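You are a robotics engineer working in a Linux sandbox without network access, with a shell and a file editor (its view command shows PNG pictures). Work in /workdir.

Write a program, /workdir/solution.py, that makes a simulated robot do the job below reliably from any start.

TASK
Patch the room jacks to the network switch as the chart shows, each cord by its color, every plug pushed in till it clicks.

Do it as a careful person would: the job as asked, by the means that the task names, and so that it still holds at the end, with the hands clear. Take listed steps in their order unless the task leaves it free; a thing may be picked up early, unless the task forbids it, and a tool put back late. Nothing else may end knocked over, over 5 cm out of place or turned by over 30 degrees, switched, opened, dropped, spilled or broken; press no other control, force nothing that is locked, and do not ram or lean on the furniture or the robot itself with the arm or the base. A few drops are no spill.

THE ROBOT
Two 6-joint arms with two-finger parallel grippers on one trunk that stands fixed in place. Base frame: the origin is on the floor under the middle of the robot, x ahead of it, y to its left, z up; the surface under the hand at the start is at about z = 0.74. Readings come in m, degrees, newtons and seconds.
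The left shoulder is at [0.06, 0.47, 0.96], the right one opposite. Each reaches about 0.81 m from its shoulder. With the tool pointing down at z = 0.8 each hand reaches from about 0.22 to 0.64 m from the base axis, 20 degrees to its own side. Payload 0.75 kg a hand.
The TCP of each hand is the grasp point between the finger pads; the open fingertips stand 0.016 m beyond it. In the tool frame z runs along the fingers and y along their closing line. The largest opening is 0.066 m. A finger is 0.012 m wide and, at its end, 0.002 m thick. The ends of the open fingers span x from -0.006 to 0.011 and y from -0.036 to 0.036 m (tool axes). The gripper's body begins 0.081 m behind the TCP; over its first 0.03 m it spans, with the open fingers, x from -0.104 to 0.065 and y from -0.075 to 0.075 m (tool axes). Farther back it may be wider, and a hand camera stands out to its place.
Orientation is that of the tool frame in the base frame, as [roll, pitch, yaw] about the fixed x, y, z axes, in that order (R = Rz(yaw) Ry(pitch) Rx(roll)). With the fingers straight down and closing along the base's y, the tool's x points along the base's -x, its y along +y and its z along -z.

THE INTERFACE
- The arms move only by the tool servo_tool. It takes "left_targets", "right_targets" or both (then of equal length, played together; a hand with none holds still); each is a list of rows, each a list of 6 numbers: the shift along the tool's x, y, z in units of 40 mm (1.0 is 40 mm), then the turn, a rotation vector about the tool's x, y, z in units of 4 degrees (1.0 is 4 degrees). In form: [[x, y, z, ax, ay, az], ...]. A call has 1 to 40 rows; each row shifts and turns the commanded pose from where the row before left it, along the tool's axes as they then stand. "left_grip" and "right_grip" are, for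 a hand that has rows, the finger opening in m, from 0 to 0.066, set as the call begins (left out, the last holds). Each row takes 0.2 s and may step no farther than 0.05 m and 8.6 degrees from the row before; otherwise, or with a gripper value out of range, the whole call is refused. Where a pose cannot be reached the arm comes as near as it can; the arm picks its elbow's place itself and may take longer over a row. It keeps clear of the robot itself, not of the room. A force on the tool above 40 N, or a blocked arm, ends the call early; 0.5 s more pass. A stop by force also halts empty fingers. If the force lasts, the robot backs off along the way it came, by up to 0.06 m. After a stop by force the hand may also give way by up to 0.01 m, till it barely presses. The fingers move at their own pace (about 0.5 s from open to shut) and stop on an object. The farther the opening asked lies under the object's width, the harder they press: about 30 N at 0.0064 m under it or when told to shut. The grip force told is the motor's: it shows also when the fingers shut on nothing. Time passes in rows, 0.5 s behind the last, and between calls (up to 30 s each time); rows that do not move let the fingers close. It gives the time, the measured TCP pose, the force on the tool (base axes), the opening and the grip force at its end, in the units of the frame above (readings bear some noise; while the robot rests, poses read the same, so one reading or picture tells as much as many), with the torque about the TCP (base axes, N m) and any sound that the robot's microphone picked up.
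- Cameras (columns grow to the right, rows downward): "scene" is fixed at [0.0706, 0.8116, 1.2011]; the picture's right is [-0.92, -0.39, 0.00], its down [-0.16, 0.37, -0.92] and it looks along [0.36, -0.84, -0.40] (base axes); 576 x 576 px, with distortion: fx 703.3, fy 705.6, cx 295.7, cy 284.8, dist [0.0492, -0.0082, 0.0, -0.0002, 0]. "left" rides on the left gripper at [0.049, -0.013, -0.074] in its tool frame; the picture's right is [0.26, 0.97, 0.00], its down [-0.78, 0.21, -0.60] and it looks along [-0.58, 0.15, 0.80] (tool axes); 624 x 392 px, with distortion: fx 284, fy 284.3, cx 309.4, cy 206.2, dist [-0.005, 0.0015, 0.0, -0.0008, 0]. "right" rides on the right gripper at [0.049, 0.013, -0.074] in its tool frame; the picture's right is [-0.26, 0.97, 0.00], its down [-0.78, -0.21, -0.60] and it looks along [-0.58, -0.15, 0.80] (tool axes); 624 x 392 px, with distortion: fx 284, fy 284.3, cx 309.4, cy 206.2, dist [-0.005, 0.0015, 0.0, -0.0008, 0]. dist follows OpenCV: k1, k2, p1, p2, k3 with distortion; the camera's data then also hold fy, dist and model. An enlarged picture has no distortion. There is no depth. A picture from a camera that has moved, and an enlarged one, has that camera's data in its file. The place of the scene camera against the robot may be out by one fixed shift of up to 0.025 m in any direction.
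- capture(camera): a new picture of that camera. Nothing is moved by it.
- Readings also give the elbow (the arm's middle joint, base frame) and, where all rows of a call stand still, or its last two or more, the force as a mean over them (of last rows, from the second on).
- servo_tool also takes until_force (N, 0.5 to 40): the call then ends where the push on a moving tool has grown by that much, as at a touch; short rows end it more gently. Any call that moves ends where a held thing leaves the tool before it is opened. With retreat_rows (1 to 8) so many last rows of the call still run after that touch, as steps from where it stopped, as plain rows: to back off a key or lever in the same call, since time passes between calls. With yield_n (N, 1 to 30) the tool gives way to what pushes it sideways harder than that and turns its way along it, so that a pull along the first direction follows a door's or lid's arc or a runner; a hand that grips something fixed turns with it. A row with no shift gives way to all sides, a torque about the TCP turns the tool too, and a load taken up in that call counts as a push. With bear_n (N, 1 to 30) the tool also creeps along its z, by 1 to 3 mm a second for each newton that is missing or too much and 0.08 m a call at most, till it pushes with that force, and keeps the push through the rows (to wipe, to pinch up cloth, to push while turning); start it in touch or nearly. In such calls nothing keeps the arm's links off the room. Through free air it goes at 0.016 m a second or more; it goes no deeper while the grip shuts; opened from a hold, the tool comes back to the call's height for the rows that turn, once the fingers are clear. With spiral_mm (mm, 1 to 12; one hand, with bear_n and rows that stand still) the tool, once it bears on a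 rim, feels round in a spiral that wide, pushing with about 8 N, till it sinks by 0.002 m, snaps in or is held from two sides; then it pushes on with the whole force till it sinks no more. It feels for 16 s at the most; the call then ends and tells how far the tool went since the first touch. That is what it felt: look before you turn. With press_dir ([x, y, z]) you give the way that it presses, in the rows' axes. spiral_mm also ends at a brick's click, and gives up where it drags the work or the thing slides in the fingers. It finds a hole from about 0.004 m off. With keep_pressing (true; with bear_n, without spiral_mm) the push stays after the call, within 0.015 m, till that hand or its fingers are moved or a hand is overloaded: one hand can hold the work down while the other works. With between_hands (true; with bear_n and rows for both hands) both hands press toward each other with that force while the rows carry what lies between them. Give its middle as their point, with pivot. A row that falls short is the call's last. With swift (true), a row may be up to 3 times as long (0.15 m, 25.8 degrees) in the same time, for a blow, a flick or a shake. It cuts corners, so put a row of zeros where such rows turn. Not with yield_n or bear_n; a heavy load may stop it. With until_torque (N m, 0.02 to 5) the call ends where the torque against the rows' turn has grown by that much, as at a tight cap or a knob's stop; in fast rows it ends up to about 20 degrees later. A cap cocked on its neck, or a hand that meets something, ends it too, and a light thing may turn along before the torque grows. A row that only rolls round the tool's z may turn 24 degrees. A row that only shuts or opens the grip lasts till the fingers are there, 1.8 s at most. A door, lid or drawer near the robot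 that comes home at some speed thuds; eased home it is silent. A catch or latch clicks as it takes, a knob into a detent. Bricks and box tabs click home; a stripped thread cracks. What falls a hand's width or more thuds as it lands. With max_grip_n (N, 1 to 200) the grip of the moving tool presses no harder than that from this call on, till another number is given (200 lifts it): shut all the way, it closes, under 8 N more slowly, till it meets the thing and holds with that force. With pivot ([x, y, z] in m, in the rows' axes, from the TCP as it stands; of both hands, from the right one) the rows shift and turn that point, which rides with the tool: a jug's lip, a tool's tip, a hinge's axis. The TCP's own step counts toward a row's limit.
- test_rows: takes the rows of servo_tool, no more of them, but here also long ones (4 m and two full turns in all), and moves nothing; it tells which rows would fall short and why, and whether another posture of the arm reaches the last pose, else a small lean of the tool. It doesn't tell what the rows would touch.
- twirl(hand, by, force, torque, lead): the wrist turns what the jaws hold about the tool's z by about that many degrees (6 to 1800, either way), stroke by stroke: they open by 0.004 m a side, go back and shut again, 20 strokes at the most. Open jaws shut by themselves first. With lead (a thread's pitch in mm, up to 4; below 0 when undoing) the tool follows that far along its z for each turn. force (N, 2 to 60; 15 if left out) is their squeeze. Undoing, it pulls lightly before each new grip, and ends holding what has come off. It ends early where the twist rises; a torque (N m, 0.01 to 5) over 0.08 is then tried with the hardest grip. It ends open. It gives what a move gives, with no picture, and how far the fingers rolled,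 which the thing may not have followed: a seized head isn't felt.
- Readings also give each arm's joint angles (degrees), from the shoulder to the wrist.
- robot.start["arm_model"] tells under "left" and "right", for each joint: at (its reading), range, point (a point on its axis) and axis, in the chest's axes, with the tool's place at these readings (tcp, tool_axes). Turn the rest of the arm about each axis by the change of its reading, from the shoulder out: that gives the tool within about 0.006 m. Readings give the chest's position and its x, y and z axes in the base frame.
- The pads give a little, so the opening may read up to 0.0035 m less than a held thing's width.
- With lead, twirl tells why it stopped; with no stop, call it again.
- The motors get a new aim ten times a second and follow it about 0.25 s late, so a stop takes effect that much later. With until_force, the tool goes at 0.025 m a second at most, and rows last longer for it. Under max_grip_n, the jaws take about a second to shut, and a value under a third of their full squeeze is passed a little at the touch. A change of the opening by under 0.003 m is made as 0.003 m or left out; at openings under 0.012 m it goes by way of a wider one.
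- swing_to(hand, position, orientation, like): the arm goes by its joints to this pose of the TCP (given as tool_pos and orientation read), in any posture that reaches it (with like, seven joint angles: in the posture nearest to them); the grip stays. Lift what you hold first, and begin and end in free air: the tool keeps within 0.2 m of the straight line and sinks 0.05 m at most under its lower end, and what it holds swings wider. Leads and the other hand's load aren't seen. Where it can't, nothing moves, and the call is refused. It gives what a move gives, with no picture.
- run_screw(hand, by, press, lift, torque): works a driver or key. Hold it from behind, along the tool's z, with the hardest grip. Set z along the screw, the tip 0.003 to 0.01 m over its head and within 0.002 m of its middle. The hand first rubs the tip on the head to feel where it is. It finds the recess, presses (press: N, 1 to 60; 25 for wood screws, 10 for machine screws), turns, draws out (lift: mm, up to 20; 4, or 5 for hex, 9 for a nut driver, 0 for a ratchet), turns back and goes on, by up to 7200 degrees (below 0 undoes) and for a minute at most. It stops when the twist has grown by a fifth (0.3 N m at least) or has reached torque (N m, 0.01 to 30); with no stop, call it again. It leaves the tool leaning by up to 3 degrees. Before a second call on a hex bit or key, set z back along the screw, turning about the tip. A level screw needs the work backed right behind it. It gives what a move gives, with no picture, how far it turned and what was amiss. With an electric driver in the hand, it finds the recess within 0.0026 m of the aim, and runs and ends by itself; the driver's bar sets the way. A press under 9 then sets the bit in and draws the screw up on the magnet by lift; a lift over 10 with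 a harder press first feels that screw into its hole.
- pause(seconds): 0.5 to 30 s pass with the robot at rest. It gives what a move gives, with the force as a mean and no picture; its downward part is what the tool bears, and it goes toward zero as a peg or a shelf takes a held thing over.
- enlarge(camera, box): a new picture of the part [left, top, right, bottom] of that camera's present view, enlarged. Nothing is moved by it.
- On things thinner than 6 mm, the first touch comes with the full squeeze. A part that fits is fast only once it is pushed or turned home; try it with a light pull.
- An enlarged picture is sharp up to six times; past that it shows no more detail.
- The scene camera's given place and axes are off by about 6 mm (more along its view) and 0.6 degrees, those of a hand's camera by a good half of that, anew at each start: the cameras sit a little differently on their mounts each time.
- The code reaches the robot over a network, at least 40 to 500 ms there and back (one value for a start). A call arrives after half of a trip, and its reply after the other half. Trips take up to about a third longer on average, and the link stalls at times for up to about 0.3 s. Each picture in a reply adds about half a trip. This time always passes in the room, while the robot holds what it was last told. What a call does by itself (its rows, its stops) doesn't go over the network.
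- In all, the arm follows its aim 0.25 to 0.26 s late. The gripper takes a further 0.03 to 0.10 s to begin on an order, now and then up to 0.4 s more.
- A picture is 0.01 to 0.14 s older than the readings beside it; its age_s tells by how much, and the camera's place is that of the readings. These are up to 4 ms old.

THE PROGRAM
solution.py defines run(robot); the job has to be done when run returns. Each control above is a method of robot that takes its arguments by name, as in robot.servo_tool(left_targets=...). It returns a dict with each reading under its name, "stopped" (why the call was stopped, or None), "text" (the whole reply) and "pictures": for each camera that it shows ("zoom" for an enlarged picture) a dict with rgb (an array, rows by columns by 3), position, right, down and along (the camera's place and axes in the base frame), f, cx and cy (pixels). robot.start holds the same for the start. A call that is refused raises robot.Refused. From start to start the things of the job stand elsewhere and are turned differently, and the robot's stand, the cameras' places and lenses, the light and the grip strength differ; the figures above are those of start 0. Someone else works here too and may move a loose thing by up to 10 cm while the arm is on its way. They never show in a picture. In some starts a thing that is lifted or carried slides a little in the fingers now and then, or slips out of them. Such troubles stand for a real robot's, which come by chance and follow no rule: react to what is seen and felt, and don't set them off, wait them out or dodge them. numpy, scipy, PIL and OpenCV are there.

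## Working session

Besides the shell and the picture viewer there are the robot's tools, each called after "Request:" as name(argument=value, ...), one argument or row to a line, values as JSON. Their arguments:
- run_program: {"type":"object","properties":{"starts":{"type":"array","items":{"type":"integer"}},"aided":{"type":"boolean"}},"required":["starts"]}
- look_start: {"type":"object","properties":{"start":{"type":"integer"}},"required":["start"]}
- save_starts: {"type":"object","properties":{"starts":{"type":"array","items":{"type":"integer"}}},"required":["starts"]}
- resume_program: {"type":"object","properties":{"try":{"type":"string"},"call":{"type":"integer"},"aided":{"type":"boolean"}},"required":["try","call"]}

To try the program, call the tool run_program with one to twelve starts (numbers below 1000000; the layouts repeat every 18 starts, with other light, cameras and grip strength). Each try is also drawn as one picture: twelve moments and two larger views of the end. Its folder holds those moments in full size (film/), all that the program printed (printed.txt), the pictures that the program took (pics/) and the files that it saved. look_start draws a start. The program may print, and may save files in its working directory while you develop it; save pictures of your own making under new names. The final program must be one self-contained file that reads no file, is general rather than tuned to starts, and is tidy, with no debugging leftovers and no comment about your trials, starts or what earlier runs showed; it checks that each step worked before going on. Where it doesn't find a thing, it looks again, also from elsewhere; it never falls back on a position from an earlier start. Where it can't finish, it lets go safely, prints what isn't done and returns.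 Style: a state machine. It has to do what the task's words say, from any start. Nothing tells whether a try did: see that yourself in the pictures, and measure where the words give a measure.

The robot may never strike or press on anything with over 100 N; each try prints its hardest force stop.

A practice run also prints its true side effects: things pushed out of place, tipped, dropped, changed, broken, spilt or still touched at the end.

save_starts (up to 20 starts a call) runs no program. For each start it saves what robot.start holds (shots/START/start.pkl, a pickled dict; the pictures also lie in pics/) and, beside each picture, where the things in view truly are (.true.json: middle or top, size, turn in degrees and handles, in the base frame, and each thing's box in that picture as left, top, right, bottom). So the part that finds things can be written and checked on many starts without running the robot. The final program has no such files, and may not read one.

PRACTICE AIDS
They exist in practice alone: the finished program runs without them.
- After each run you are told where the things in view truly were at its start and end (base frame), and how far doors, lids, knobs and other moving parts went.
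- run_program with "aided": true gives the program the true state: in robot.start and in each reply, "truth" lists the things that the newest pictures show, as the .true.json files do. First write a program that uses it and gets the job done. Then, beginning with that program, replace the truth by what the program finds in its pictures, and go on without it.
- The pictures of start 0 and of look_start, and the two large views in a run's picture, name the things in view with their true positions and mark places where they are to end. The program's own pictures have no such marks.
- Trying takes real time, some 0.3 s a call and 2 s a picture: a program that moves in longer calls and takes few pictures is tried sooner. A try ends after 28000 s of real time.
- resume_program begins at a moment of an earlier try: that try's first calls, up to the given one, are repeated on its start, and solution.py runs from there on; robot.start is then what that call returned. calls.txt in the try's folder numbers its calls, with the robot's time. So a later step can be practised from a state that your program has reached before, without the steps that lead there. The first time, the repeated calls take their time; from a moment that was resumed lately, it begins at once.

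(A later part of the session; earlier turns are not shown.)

```bash
cd /workdir && cat src/30_arm.py
```

```text
# ---------------------------------------------------------------- arms

UPPER_ARM, FOREARM, HAND = np.array([0.0596, 0, 0.3]), 0.3, 0.2
JOINT_LOW = np.array([-172, -100, 16, -140, 10, -170]) * DEG
JOINT_HIGH = np.array([172, 68.5, 172, 140, 122, 170]) * DEG
JOINT_STIFFNESS = np.array([155, 220, 400, 52, 120, 30])
# The arm's weight is shared by elbow, wrist and TCP. Sag and loaded play are per metre of its lever.
WEIGHT_SHARES = np.array([0.157, 0.572, 0.271])
JOINT_SAG = np.array([0, 3.11, 1.59, 6.95, 3.58, 0]) * DEG
JOINT_PLAY = np.array([0.147, 0.429, 0.514, 0.08, 0.172, 0.085]) * DEG
LOADED_PLAY = np.array([0, 1.593, -0.545, 0, 0, 0]) * DEG
LEAST_JOINT_STEP = 0.025 * DEG
FINGERS_DOWN = np.diag([-1.0, 1.0, -1.0, 1.0])
WIDE_OPEN = 66 * MM


class Setback(Exception):
    """A step didn't work out."""


def leaning(position, yaw=0.0, pitch=0.0):
    """A tool pose with the fingers down, leaning by the pitch toward the heading given as yaw."""
    return frame(position, 0, -pitch, yaw) @ FINGERS_DOWN


def facing(tool):
    """The heading of a tool pose, as leaning takes it."""
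    return np.arctan2(-tool[0, 1], tool[1, 1]) / DEG


def turn_y(angle):
    return np.array([[np.cos(angle), 0, np.sin(angle)], [0, 1, 0], [-np.sin(angle), 0, np.cos(angle)]])


def turn_z(angle):
    return np.array([[np.cos(angle), -np.sin(angle), 0], [np.sin(angle), np.cos(angle), 0], [0, 0, 1]])


def joint_margin(joints):
    return np.minimum(joints - JOINT_LOW, JOINT_HIGH - joints).min() / DEG


class Arm:
    """An arm with its hand camera. Poses are true ones: its readings, less their known errors."""

    def __init__(self, robot, name):
        self.robot, self.name, self.side = robot, name, 1 if name == "left" else -1
        start = robot.start
        self.shoulder = np.add(start["chest position"], start["arm_model"][name]["point"][1]).round(2)
        self.errors, self.clicked = np.zeros(12), False
        self.read(start)
        self.command = self.joints + self.slack(self.joints)[0]
        picture = start["pictures"][name]
        self.mount = inverse(self.forward(self.joints)) @ camera_pose(picture)
        self.cast = View(picture, self.mount, self.opening).finger_cast()
        self.mount = inverse(fit_fingers([self.view_of(picture)])[0]) @ self.mount
        self.lens = self.view_of(picture)

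    def read(self, reply):
        angles = np.delete(reply[self.name + "_joint angles"], 2) * DEG * [-self.side, 1, 1, -self.side, 1, -self.side]
        self.joints = self.solve(frame(reply[self.name + "_tool_pos"], *reply[self.name + "_orientation"]), angles)
        self.opening = reply[self.name + "_grip_width"]
        self.force = np.array(reply.get(self.name + "_mean force", reply[self.name + "_contact_force"]))  #D
        self.listen(reply)

    def listen(self, reply):
        heard = [line for line in reply["text"].splitlines() if line.startswith("heard")]
        self.clicked |= any("snap" in line or "click" in line for line in heard)
        return reply

    # ---- kinematics

    def forward(self, joints):
        base = turn_z(joints[0])
        forearm = base @ turn_y(joints[1] + joints[2])
        pose = np.eye(4)
        pose[:3, :3] = forearm @ turn_z(joints[3]) @ turn_y(joints[4]) @ turn_z(joints[5])
        pose[:3, 3] = self.shoulder + base @ turn_y(joints[1]) @ UPPER_ARM + FOREARM * forearm[:, 2] + HAND * pose[:3, 2]
        return pose

    def wrist(self, pose):
        return pose[:3, 3] - HAND * pose[:3, 2] - self.shoulder

    def solve(self, pose, like=None):
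        """The joint angles of a pose as it is read, with the wrist bent down or nearest to the given angles."""
        wrist = self.wrist(pose)
        upper, crank = np.linalg.norm(UPPER_ARM), np.arctan2(UPPER_ARM[0], UPPER_ARM[2])
        bend = np.arccos(np.clip((wrist @ wrist - upper ** 2 - FOREARM ** 2) / (2 * upper * FOREARM), -1, 1))
        waist = np.arctan2(wrist[1], wrist[0])
        lift = np.arctan2(np.hypot(*wrist[:2]), wrist[2]) - np.arctan2(FOREARM * np.sin(bend), upper + FOREARM * np.cos(bend))
        hand = (turn_z(waist) @ turn_y(lift + bend)).T @ pose[:3, :3]
        joints = np.array([waist, lift - crank, bend + crank, np.arctan2(hand[1, 2], hand[0, 2]),
                           np.arccos(np.clip(hand[2, 2], -1, 1)), np.arctan2(hand[2, 1], -hand[2, 0])])
        if like is None:
            return joints
        flipped = joints * [1, 1, 1, 1, -1, 1] + [0, 0, 0, np.pi, 0, np.pi]
        return like + min((wrap((each - like) / DEG) * DEG for each in (joints, flipped)), key=np.linalg.norm)

    def pose_at(self, joints, errors):
        return self.forward(joints + errors[:6]) @ from_vector(errors[6:])

    def joints_for(self, pose, like=None):
        like = None if like is None else like + self.errors[:6]
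        return self.solve(pose @ inverse(from_vector(self.errors[6:])), like) - self.errors[:6]

    @property
    def pose(self):
        return self.pose_at(self.joints, self.errors)

    def margin(self, poses):
        """How far, in degrees, the joints stay within their ranges at all of the poses."""
        return joint_margin(np.array([self.joints_for(pose) for pose in poses]))

    def slack(self, joints):
        """How far each joint hangs behind its command by weight, and how far friction lets it trail besides."""
        def height(angles):
            pose = self.forward(angles)
            return WEIGHT_SHARES @ [(turn_y(angles[1]) @ UPPER_ARM)[2], self.wrist(pose)[2], pose[2, 3]]

        levers = slopes(height, joints)
        return JOINT_SAG * levers, JOINT_PLAY + LOADED_PLAY * abs(levers)

    def track(self, start, goals, step):
        """Joint angles that take the TCP along straight lines through the goals, the wrist turning evenly."""
        track = [start]
        for goal in goals:
            start, end = track[-1], self.joints_for(goal, track[-1])
            if abs(end - start).max() > 25 * DEG:
                end = self.joints_for(goal)
            origin = self.pose_at(start, self.errors)[:3, 3]
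            count = int(np.ceil(max(np.linalg.norm(goal[:3, 3] - origin) / step, abs(end - start).max() / DEG / 7, 1)))
            for share in np.arange(1, count + 1) / count:
                between = start + share * (end - start)
                pose = self.pose_at(between, self.errors)
                pose[:3, 3] = origin + share * (goal[:3, 3] - origin)
                track.append(self.joints_for(pose, between))
        return np.array(track)

    # ---- moving

    def play(self, commands, grip=None):
        """Sends the arm through these commands (joint angles), a row each. Tells whether all of them ran."""
        poses = [self.forward(joints) for joints in [self.command, *commands]]
        rows = []
        for before, after in zip(poses, poses[1:]):
            change = to_vector(inverse(before) @ after)
            count = int(max(1, np.ceil(np.linalg.norm(change[:3]) / 0.048), np.ceil(np.linalg.norm(change[3:]) / DEG / 8.4)))
            between = [before @ from_vector(change * k / count) for k in range(count + 1)]
            rows += [(to_vector(inverse(a) @ b) / spread(40, 4)).round(6).tolist() for a, b in zip(between, between[1:])]
        options = {} if grip is None else {self.name + "_grip": float(grip)}
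        for first in range(0, len(rows), 40):
            reply = self.robot.servo_tool(**{self.name + "_targets": rows[first:first + 40]}, **options)
            self.read(reply)
            if reply["stopped"] or "out of reach" in reply["text"]:
                self.command = self.joints + (0 if reply["stopped"] else self.slack(self.joints)[0])
                return False
        self.command = self.solve(poses[-1], self.joints)
        return True

    def travel(self, *goals, step=30 * MM, free=True, grip=None):
        """Moves along straight lines through the goals, each joint led by its sag and its play.
        At the end the play is taken out of the command again, so that the arm doesn't creep on."""
        origin, reached, way, commands = self.pose, self.joints, np.zeros(6), []
        for joints in self.track(self.joints, goals, step)[1:]:
            moving = abs(joints - reached) > LEAST_JOINT_STEP
            new_way = np.where(moving, np.sign(joints - reached), way)
            sag, play = self.slack(joints)
            if step <= 10 * MM and (new_way != way).any():
                commands.append(reached + sag + 0.85 * new_way * play)
            way, reached = new_way, np.where(moving, joints, reached)
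            commands.append(np.minimum(reached + sag + way * play, JOINT_HIGH + 1.4 * DEG))
        if not self.play(commands + commands[-1:] * 2 + [reached + sag], grip):
            raise Setback(f"the {self.name} arm's move was cut short")
        note("   travel", self.name, "miss", ((self.pose - goals[-1])[:3, 3] / MM).round(1), "lag", ((self.joints - reached) / DEG).round(2), self.force.round())  #D
        if free:
            # After a short move the model knows the arm's place about as well as a reading does.
            doubt = distance(origin, goals[-1]) / (60 * MM) + distance(self.pose, goals[-1]) / (4 * MM)
            self.joints = reached + min(1.0, 0.2 + doubt) * (self.joints - reached)
            self.command = self.joints + sag

    def press(self, goals, forces):
        """Pushes at each goal in turn with its force (base axes). The joints are unequally soft, so each is led
        by its own share of the load: a command that only lay deeper would also push sideways."""
        joints, commands = self.joints, []
        for goal, force in zip(goals, forces):
            joints = self.joints_for(goal, joints)
            ahead = self.joints_for(shifted(goal, MM * unit(force)), joints) - joints
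            sag, play = self.slack(joints)
            load = slopes(lambda angles: self.forward(angles)[:3, 3] @ force, joints)
            commands.append(joints + sag + np.clip(ahead / LEAST_JOINT_STEP, -1, 1) * play + load / JOINT_STIFFNESS)
        return self.play(commands + commands[-1:] * 3)

    def relax(self):
        return self.play([self.joints + self.slack(self.joints)[0]] * 3)

    def grip(self, opening):
        self.play([self.command] * 4, opening)

    # ---- looking

    def view_of(self, picture):
        return View(picture, self.mount, self.opening, self.cast)

    def look(self):
        return self.view_of(self.listen(self.robot.capture(camera=self.name))["pictures"][self.name])

    def look_closely(self, points):
        """An enlarged view of the points (tool frame)."""
        view = self.lens
        pixels = view.project(points)
        low, high = np.maximum(pixels.min(0), 0), np.minimum(pixels.max(0), view.size)
        size = view.size * np.clip(((high - low) / view.size).max(), 1 / 6, 1)
        corner = np.clip((low + high - size) / 2, 0, view.size - size)
        box = [int(round(value)) for value in (*corner, *(corner + size))]
        return self.view_of(self.listen(self.robot.enlarge(camera=self.name, box=box))["pictures"]["zoom"])


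class Calibration:
    """Learns the panel's place and each arm's reading errors from what the hand cameras see."""

    ARM_SPREAD = np.concatenate([np.full(6, 2 * DEG), spread(4, 1.5)])

    def __init__(self, arms, panel):
        self.arms = arms
        self.state = np.concatenate([panel[:2, 3], [heading(panel) * DEG], np.zeros(24)])
        self.covariance = np.diag(np.concatenate([[0.1, 0.1, 10 * DEG], self.ARM_SPREAD, self.ARM_SPREAD]) ** 2)
        self.last_joints = {arm: arm.joints for arm in arms}

    @staticmethod
    def panel_in(state):
        return frame((state[0], state[1], JACK_Z), yaw=state[2] / DEG)

    @property
    def panel(self):
        return self.panel_in(self.state)

    def learn_panel(self, arm, seen, middle, deviations):
        """Takes in the panel's pose in the tool frame, as it was seen around the middle (panel frame)."""
        self.learn(arm, lambda tool, panel: to_vector(inverse(panel @ frame(middle)) @ tool @ seen @ frame(middle)), deviations)

    def learn_height(self, arm, seen):
        """Takes in the pose, in the tool frame, of a plug that lies on the table."""
        self.learn(arm, lambda tool, _: apply(tool @ seen, BOOT.mean(0))[2:] - LYING_Z, np.array([3 * MM]))

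    def learn(self, arm, misfit_of, deviations):
        first = 3 + 12 * self.arms.index(arm)
        own = slice(first, first + 12)

        def misfit(state):
            return misfit_of(arm.pose_at(arm.joints, state[own]), self.panel_in(state))

        note("   calib misfit", arm.name, (misfit(self.state) / spread(1, 1)[:len(deviations)]).round(1))  #D
        moved = min(1.0, np.linalg.norm(arm.joints - self.last_joints[arm]) / (30 * DEG))
        self.last_joints[arm] = arm.joints
        self.covariance[own, own] += moved * np.diag((0.07 * self.ARM_SPREAD) ** 2)
        state = self.state
        for _ in range(2):
            jacobian = slopes(misfit, state).T
            doubt = jacobian @ self.covariance @ jacobian.T + np.diag(deviations ** 2)
            gain = self.covariance @ jacobian.T @ np.linalg.inv(doubt)
            state = self.state - gain @ (misfit(state) + jacobian @ (self.state - state))
        self.state, self.covariance = state, self.covariance - gain @ jacobian @ self.covariance
        for index, each in enumerate(self.arms):
            each.errors = state[3 + 12 * index:15 + 12 * index]
```

```bash
cd /workdir && cat src/40_plan.py
```

```text
# ---------------------------------------------------------------- planning

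# Sections of a finger (z, front x, back x, thickness) and the rest of the hand, in tool axes.
FINGER_SECTIONS = np.array([[-80, -20, 20, 42], [-45, -20, 20, 40], [-26, -16, 21, 33], [-18, -12, 18, 24],
                            [-7, -8, 15, 14], [16, 0, 10, 2.5]]) * MM
HAND_BODY = np.vstack([grid([-45, -10, 25], np.linspace(-80, 80, 5), [-81, -111]), grid([-104], [-25, 25], [-90, -111]),
                       grid([35, 65], [-35, 0, 35], [-62, -95]), grid([-25, 25], [-25, 25], [-140, -170, -200])]) * MM
TRUNK = (np.array([[-0.3, -0.7, 0], [0.168, 0.7, 0.842]]),
         np.array([[-0.3, 0.36, 0], [0.16, 0.7, 1.0]]), np.array([[-0.3, -0.7, 0], [0.16, -0.36, 1.0]]))
NEAREST_X, TABLE_DEPTH = 0.245, 0.25
SAFE_Z = 0.88
HOVER = 60 * MM
CARRY_Z = JACK_Z + 27 * MM
STANDOFF = 35 * MM
LEAST_MARGIN = 2.0
EASY_REACH = 0.52

Plug = namedtuple("Plug", "colour pose roll")
Grasp = namedtuple("Grasp", "tool held opening widths rolls cost")
Plan = namedtuple("Plan", "arm plug jack grasp resting cost")


def finger_skin():
    heights = np.concatenate([np.arange(16, -30, -4), np.arange(-34, -81, -9)]) * MM
    front, back, thickness = (np.interp(heights, FINGER_SECTIONS[:, 0], column) for column in FINGER_SECTIONS.T[1:])
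    return np.vstack([np.column_stack([front + share * (back - front), thickness, heights]) for share in np.linspace(0, 1, 4)])


FINGER_SKIN = finger_skin()


def hand_points(opening):
    return np.vstack([finger_points(FINGER_SKIN, side, opening) for side in (1, -1)] + [HAND_BODY])


def fingertips_at(tool, place):
    """The tool pose, shifted so that the middle between the fingers' ends is at the place."""
    return shifted(tool, place - apply(tool, BETWEEN_TIPS))


def boot_grasp(pitch, roll=0, turn=0, opening=22 * MM):
    """A firm hold on the boot's flat sides. A hand that leans aside by the roll turns the plug with it as it shuts."""
    level = fingertips_at(leaning((0, 0, 0), turn, pitch), np.array([-10, 0, -1.4]) * MM)
    tool = frame(roll=roll) @ level
    lowest = apply(tool, hand_points(opening))[:, 2].min()
    tool = shifted(tool, (0, 0, max(0, BOOT[0, 2] + 0.7 * MM - lowest)))
    cost = abs(pitch - 24) / 8 + (roll / 14.5) ** 2 + turn / 60 + (22 - opening / MM) / 2
    return Grasp(tool, inverse(level), opening, (11.3 * MM, 14.6 * MM), (roll - 32, roll + 32), cost)


def cone_pinch(roll, turn, undone=0):
    """A hold on the round cone, which stays as it lies however the hand leans aside.
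    A plug that lies on its side or its back is laid down with so much of its roll undone."""
    tool = frame(roll=roll) @ leaning((0, 0, 0), turn)
    tool = fingertips_at(tool, np.array([-31.5 * MM, 0, 0]) + 2.2 * MM * tool[:3, 2])
    rolls = sorted(np.sign(undone) * np.array([45, 180])) if undone else (-60, 60)
    return Grasp(tool, inverse(tool) @ frame(roll=undone), 16 * MM, (3.5 * MM, 14.6 * MM), rolls, 4 + abs(roll) / 10 + turn / 180)


PITCHES = (18, 25, 32, 38)
PLAIN_GRASPS = [boot_grasp(pitch) for pitch in PITCHES]
INSERTING_GRASPS = PLAIN_GRASPS + [boot_grasp(pitch, roll, 0, 20 * MM) for pitch in PITCHES
                                   for roll in (0, 8, -8, 16, -16, 22, -22, 28, -28, 36, -36)]
MOVING_GRASPS = ([boot_grasp(pitch, 0, turn) for pitch in (0, 18, 32) for turn in (0, 180)]
                 + [boot_grasp(pitch, roll, turn, 20 * MM) for pitch in (0, 18, 34) for roll in (13, -13, 26, -26) for turn in (0, 180)]
                 + [cone_pinch(roll, turn) for roll in (0, 15, -15, 24, -24, 32, -32, 40, -40) for turn in (0, 180)]
                 + [cone_pinch(roll, turn, roll + 38 * np.sign(roll)) for roll in (25, -25, 40, -40) for turn in (0, 180)])


def backed_off(tool, length):
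    return tool @ frame((0, 0, -length))


def jack_pose(panel, jack):
    return panel @ frame((0, JACK_Y[jack], 0))


def plug_in(jack, depth, across=(0, 0)):
    """The pose of a plug whose tip is this deep in a jack of the given pose."""
    return jack @ frame((depth - NOSE[1, 0], *across))


def carrying_way(tool, held, end):
    """Tool poses that lift a held plug, carry it over what lies about and lower it at the end pose."""
    raised = [shifted(plug, (0, 0, CARRY_Z - plug[2, 3])) for plug in (levelled(tool @ held), end)]
    return [plug @ inverse(held) for plug in (*raised, end)]


def peephole(arm, tool):
    """A pose high up from which the camera looks down the way that the fingers take to the tool pose."""
    upright = leaning((0, 0, 0), facing(tool), 10)
    for share in (1.0, 0.6, 0.3, 0.0):
        turn = to_vector(inverse(upright) @ tool @ frame(pitch=20)) * [0, 0, 0, share, share, share]
        pose = upright @ from_vector(turn)
        eye, sight = apply(pose, arm.mount[:3, 3]), apply(pose @ frame(pitch=-20), (0, 0, 1))
        pose[:3, 3] = apply(tool, BETWEEN_TIPS) + sight * (SAFE_Z + eye[2] - TABLE_Z) / sight[2] - eye
        if arm.margin([pose]) > 4:
            break
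    return pose


def lying_plug(colour, seen):
    pose = levelled(seen)
    return Plug(colour, shifted(pose, (0, 0, LYING_Z - pose[2, 3])), roll_of(seen))


def cheapest(plans):
    return min((plan for plan in plans if plan), key=lambda plan: plan.cost, default=None)


class Table:
    """What lies before the panel, and the moves that this leaves room for."""

    CELL = 3 * MM
    AXES = np.arange(0.1, 0.7, CELL), np.arange(-0.6, 0.7, CELL)

    def __init__(self, arms, calibration):
        self.arms, self.calibration = arms, calibration
        self.plugs, self.filled, self.tried = [], {}, []
        self.cords = np.zeros([len(axis) for axis in self.AXES], np.float32)

    @property
    def panel(self):
        return self.calibration.panel

    def others(self, plug):
        return [other for other in self.plugs if other is not plug]

    def note_cords(self, view, tool):
        pixels = view.project(apply(inverse(tool), grid(*self.AXES, [TABLE_Z + CORD_RADIUS]))).reshape(*self.cords.shape, 2)
        coloured = np.maximum.reduce([view.likeness(colour) for colour in COLOURS])
        self.cords = np.where(sample(view.clear, pixels) > 0.99, sample(coloured, pixels), self.cords)

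    def clutter(self, points):
        """The share of the points (last axis but one) that have a cord or a plug under them."""
        cells = (points[..., :2] - [axis[0] for axis in self.AXES]) / self.CELL
        return sample(self.cords, cells[..., ::-1]).mean(-1)

    def at_jack(self, jack, depth):
        return plug_in(jack_pose(self.panel, jack), depth)

    # ---- costs

    def room(self, pose, grasp, filled):
        """How far the hand, and the plug that it draws out from the pose, stay from fixed things."""
        hand, plug = hand_points(grasp.opening), apply(grasp.held, grid(np.arange(-36, 13, 8), [-6, 6], [-6, 6]) * MM)
        points = np.vstack([apply(backed_off(pose @ grasp.tool, length * MM), part)
                            for part, lengths in ((hand, (0, 12, 30, 60)), (plug, (30, 45, 60))) for length in lengths])
        return self.clearance(points, filled)

    def clearance(self, points, filled):
        local = apply(inverse(self.panel), points)
        boxes = [box_of(ROOM_JACKS), box_of(SWITCH_JACKS), PLATE]
        boxes += [PLUG_BODY + [SEATED_DEPTH - NOSE[1, 0], JACK_Y[jack], 0] for jack in filled]
        return min(min(distance_to_box(local, box).min() for box in boxes),
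                   min(distance_to_box(points, box).min() for box in TRUNK))

    def hindrance(self, plug, grasp, others, filled):
        """A cost for how awkward it is to take the plug so; None where it can't be done."""
        pose, (low, high) = plug.pose, grasp.rolls
        room = self.room(pose, grasp, filled) if low <= plug.roll <= high else -1
        if room < (1.5 * MM if grasp.widths[0] > 10 * MM else -2 * MM):
            return None
        tool = pose @ grasp.tool
        fingers = apply(tool, hand_points(grasp.opening))
        tips = apply(tool, grid([0, 5, 10], [-1, 1], [16]) * [MM, grasp.opening / 2 + 1.2 * MM, MM])
        cost = grasp.cost + 2 * ((2 * plug.roll - low - high) / (high - low)) ** 2 + max(0, 6 - room / MM) + 2 * self.clutter(tips)
        for other in others:
            if distance(other.pose, pose) < 0.1:
                gaps = [min(distance_to_box(points, part).min() for part in (NOSE, BOOT, CONE))
                        for points in (apply(inverse(other.pose), fingers), apply(inverse(other.pose), tips) * [1, 1, 0])]
                cost += 0.6 * max(0, 1 - gaps[0] / MM) + 12 * ramp(gaps[1], 1.5 * MM, -1 * MM)
        return cost

    @staticmethod
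    def strain(arm, tool, held, end):
        """A cost for how near its joints' ends the arm comes in a carry; None where it can't be done."""
        drawn = backed_off(tool, HOVER)
        way = [tool, drawn] + carrying_way(drawn, held, end)
        way.append(backed_off(way[-1], HOVER))
        if arm.margin(way) < LEAST_MARGIN:
            return None
        track = arm.track(arm.joints_for(tool), way[1:], 60 * MM)
        turn = wrap(np.diff([facing(arm.forward(joints)) for joints in track])).sum()
        margin = joint_margin(track)
        if margin < LEAST_MARGIN or abs(turn) > 185:
            return None
        return max(0, 10 - margin) / 3 + 30 * max(0, np.linalg.norm(arm.wrist(tool)) - EASY_REACH)

    def doubt(self, arm, plug, grasp):
        """A cost for the ways that have already been tried with a plug that lay there."""
        tried = [plan for plan in self.tried if plan.plug.colour == plug.colour and distance(plan.plug.pose, plug.pose) < 20 * MM]
        return sum(4 * (plan.arm is arm) * (1 + (plan.grasp is grasp)) + 3 * (plan.grasp.widths == grasp.widths) for plan in tried)

    # ---- plans

    def pushers(self, jack, grasps):
        """The arms and grasps with which a plug can be pushed into the jack, as (cost, arm, grasp).
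        A stretched arm pushes badly."""
        found = []
        for arm, grasp in itertools.product(self.arms, grasps):
            tool = self.at_jack(jack, SEATED_DEPTH + 5 * MM) @ inverse(grasp.held)
            reserve, reach = arm.margin([tool]), np.linalg.norm(arm.wrist(tool))
            if reserve > LEAST_MARGIN:
                tries = sum(plan.jack == jack and plan.arm is arm and np.allclose(plan.grasp.held, grasp.held) for plan in self.tried)
                found.append((max(0, 10 - reserve) / 2 + 90 * max(0, reach - EASY_REACH) + tries, arm, grasp))
        return found

    def insertion(self, plug, others, jack, pushers):
        """The best plan to take a plug straight into its jack, or None."""
        options, best = [], None
        for cost, arm, grasp in pushers:
            tight = self.hindrance(plug, grasp, others, self.filled) if arm.margin([plug.pose @ grasp.tool]) > LEAST_MARGIN else None
            if tight is not None:
                options.append(Plan(arm, plug, jack, grasp, None, cost + tight + self.doubt(arm, plug, grasp)))
        for plan in sorted(options, key=lambda plan: plan.cost):
            if best and plan.cost >= best.cost:
                break
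            strain = self.strain(plan.arm, plug.pose @ plan.grasp.tool, plan.grasp.held, self.at_jack(jack, -STANDOFF))
            if strain is not None:
                best = cheapest([best, plan._replace(cost=plan.cost + strain)])
        return best

    def resting_places(self, plug, jack):
        """Places on the table for a plug, as (cost, pose), the nearer and clearer ones first.
        A loose cord must not trail over the table's edge."""
        places = apply(self.panel, grid(np.arange(0.045 - TABLE_DEPTH, -0.069, 0.015), np.arange(-0.26, 0.261, 0.02), [LYING_Z - JACK_Z]))
        places = places[places[:, 0] > NEAREST_X]
        anchors = [self.at_jack(other, 0)[:3, 3] for other, colour in self.filled.items() if colour == plug.colour]
        for anchor in anchors:
            places = places[np.linalg.norm(places - anchor, axis=1) < CORD_SPAN]
        footprint = np.vstack([grid(np.arange(-42, 19, 4), np.arange(-9, 10, 3), [0]), grid([-16, -12, -8, -4], [-15, -12, 12, 15], [0])]) * MM
        lying, options = heading(plug.pose), []
        for yaw in lying - np.sign(lying) * np.arange(0, abs(lying) + 45, 25):
            clutter = self.clutter(places[:, None] + apply(frame(yaw=yaw), footprint))
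            trail = -apply(inverse(self.panel), places + apply(frame(yaw=yaw), (-0.12, 0, 0)))[:, 0]
            costs = (40 * clutter + 12 * np.linalg.norm(places - plug.pose[:3, 3], axis=1) + (abs(yaw - lying) / 50) ** 2
                     + 10 * np.linalg.norm(places - self.at_jack(jack, -0.1)[:3, 3], axis=1)
                     + (20 if anchors else 60) * np.maximum(0, trail + 0.06 - TABLE_DEPTH))
            options += [(cost, frame(place, yaw=yaw)) for cost, place in zip(costs, places)]
        return sorted(options, key=lambda option: option[0])

    def relay(self, plug, jack, holds):
        """The best plan to lay a plug where it can then be taken into its jack, or None.
        The holds are (cost, arm, grasp), the best first."""
        pushers, best, weighed = self.pushers(jack, PLAIN_GRASPS), None, 0
        for cost, resting in self.resting_places(plug, jack) * bool(holds and pushers):
            if weighed == 60 or (best and cost + holds[0][0] + min(each[0] for each in pushers) + 1.5 > best.cost):
                break
            able = [(extra, arm, grasp) for extra, arm, grasp in holds if arm.margin([resting @ inverse(grasp.held)]) > 5]
            if not able or not any(arm.margin([resting @ grasp.tool]) > 8 for _, arm, grasp in pushers):
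                continue
            onward = self.insertion(Plug(plug.colour, resting, 0), self.others(plug), jack, pushers)
            for extra, arm, grasp in able[:3] * bool(onward):
                strain = self.strain(arm, plug.pose @ grasp.tool, grasp.held, resting)
                if strain is not None and self.room(resting, grasp._replace(tool=inverse(grasp.held), opening=40 * MM), self.filled) > 5 * MM:
                    best = cheapest([best, Plan(arm, plug, jack, grasp, resting, cost + extra + strain + onward.cost)])
                    weighed += 1
                    break
        return best

    def holds(self, plug):
        """The best ways to take hold of a plug only to move it."""
        holds = []
        for grasp in MOVING_GRASPS:
            tight, tool = self.hindrance(plug, grasp, self.others(plug), self.filled), plug.pose @ grasp.tool
            for arm in self.arms * (tight is not None):
                margin = arm.margin([tool, backed_off(tool, HOVER)])
                if margin > LEAST_MARGIN:
                    holds.append((tight + max(0, 10 - margin) / 3 + self.doubt(arm, plug, grasp), arm, grasp))
        return sorted(holds, key=lambda hold: hold[0])[:8]

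    def way_in(self, plan, view, plug):
        """From a peephole view of the plug (levelled, tool frame): how far behind it the fingers come down, to slide in
        under the cords that lie across it, and how far it is drawn out from under them before it is lifted."""
        grasp = plan.grasp
        ends = grid(np.linspace(-2, 12, 8) * MM, np.outer([-1, 1], grasp.opening / 2 + np.array([0, 2.5]) * MM).ravel(), np.array([16, 4]) * MM)
        cords, foreign = view.cords(COLOURS), view.cords(set(COLOURS) - {plan.plug.colour})

        def possible(back):
            pose = plan.plug.pose @ frame((-back, 0, 0))
            return (self.room(pose, grasp, self.filled) > 3 * MM
                    and plan.arm.margin([pose @ grasp.tool, backed_off(pose @ grasp.tool, HOVER)]) > LEAST_MARGIN)

        def cost(back):
            pixels = view.project(apply(plug @ frame((-back, 0, 0)) @ grasp.tool, ends))
            return sample(cords, pixels).mean() + 2.5 * back + 0.04 * (back > 0)

        backs = [0, *itertools.takewhile(possible, np.arange(6, 43, 4) * MM)]
        landing = min((back for back in backs if back < 60 * MM + apply(grasp.tool, BETWEEN_TIPS)[0]), key=cost)
        covered = sample(foreign, view.project(apply(plug, grid(np.arange(-24, 15, 2), [-4, 4], [6]) * MM))).sum() > 1.5
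        note("  way in", [round(float(cost(b)), 2) for b in backs], round(landing / MM), covered)  #D
        snap("way", view, [(apply(plug @ frame((-landing, 0, 0)) @ grasp.tool, ends), (0, 255, 255))])  #D
        return landing, backs[-1] if covered or landing else 0

    def shadow(self, plug, jack):
        """How much harder the other plugs are to take once this jack is filled."""
        def cost(other, filled):
            costs = [self.hindrance(other, grasp, self.others(other), filled) for grasp in INSERTING_GRASPS[::3] + MOVING_GRASPS
                     if max(arm.margin([other.pose @ grasp.tool]) for arm in self.arms) > LEAST_MARGIN]
            return min([each for each in costs if each is not None], default=60)

        near = [other for other in self.others(plug) if distance(other.pose, self.at_jack(jack, 0)) < 0.14]
        return sum(cost(other, [*self.filled, jack]) - cost(other, self.filled) for other in near)

    def delay(self, plug, jack, jacks):
        """How well this step can wait. Plugs near the panel go before plugged cords hang over them. A cord's first plug
        takes the jack on the side of its bend, which moves the second least; and it is the one that has less room to move."""
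        def before_panel(each):
            return -apply(inverse(self.panel), each.pose[:3, 3])[0]

        def leeway(each):
            return min(before_panel(each) - 60 * MM, TABLE_DEPTH - 60 * MM - before_panel(each), each.pose[0, 3] - NEAREST_X - 30 * MM, 0)

        delay = 60 * before_panel(plug) + self.shadow(plug, jack)
        if len(jacks) == 1:
            return delay - 4
        bend = plug.pose @ frame((-0.2, 0, 0))
        delay += 6 * (jack != min(jacks, key=lambda each: distance(self.at_jack(each, 0), bend)))
        return delay + 12 * any(other.colour == plug.colour and leeway(other) < leeway(plug) for other in self.plugs)

    def next_plan(self, chart):
        """The step to take next, or None if no plug can be reached."""
        steps, best = [], None
        for plug in self.plugs:
            jacks = [jack for jack in chart[plug.colour] if jack not in self.filled]
            steps += [(self.delay(plug, jack, jacks), plug, jack) for jack in jacks]
        for delay, plug, jack in sorted(steps, key=lambda step: step[0]):
            if best and delay >= best.cost:
                break
            plan = self.insertion(plug, self.others(plug), jack, self.pushers(jack, INSERTING_GRASPS))
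            if not plan or plan.cost > 12:
                relay = self.relay(plug, jack, self.holds(plug))
                plan = cheapest([plan, relay and relay._replace(cost=relay.cost + 3)])
            best = cheapest([best, plan and plan._replace(cost=delay + max(0, plan.cost - 8) / 3)])
            note("   option", plug.colour, rpy(inverse(self.panel) @ plug.pose)[[0, 1, 5]], jack, round(delay, 1), plan and (round(plan.cost, 1), plan.resting is not None))  #D
        return best
```

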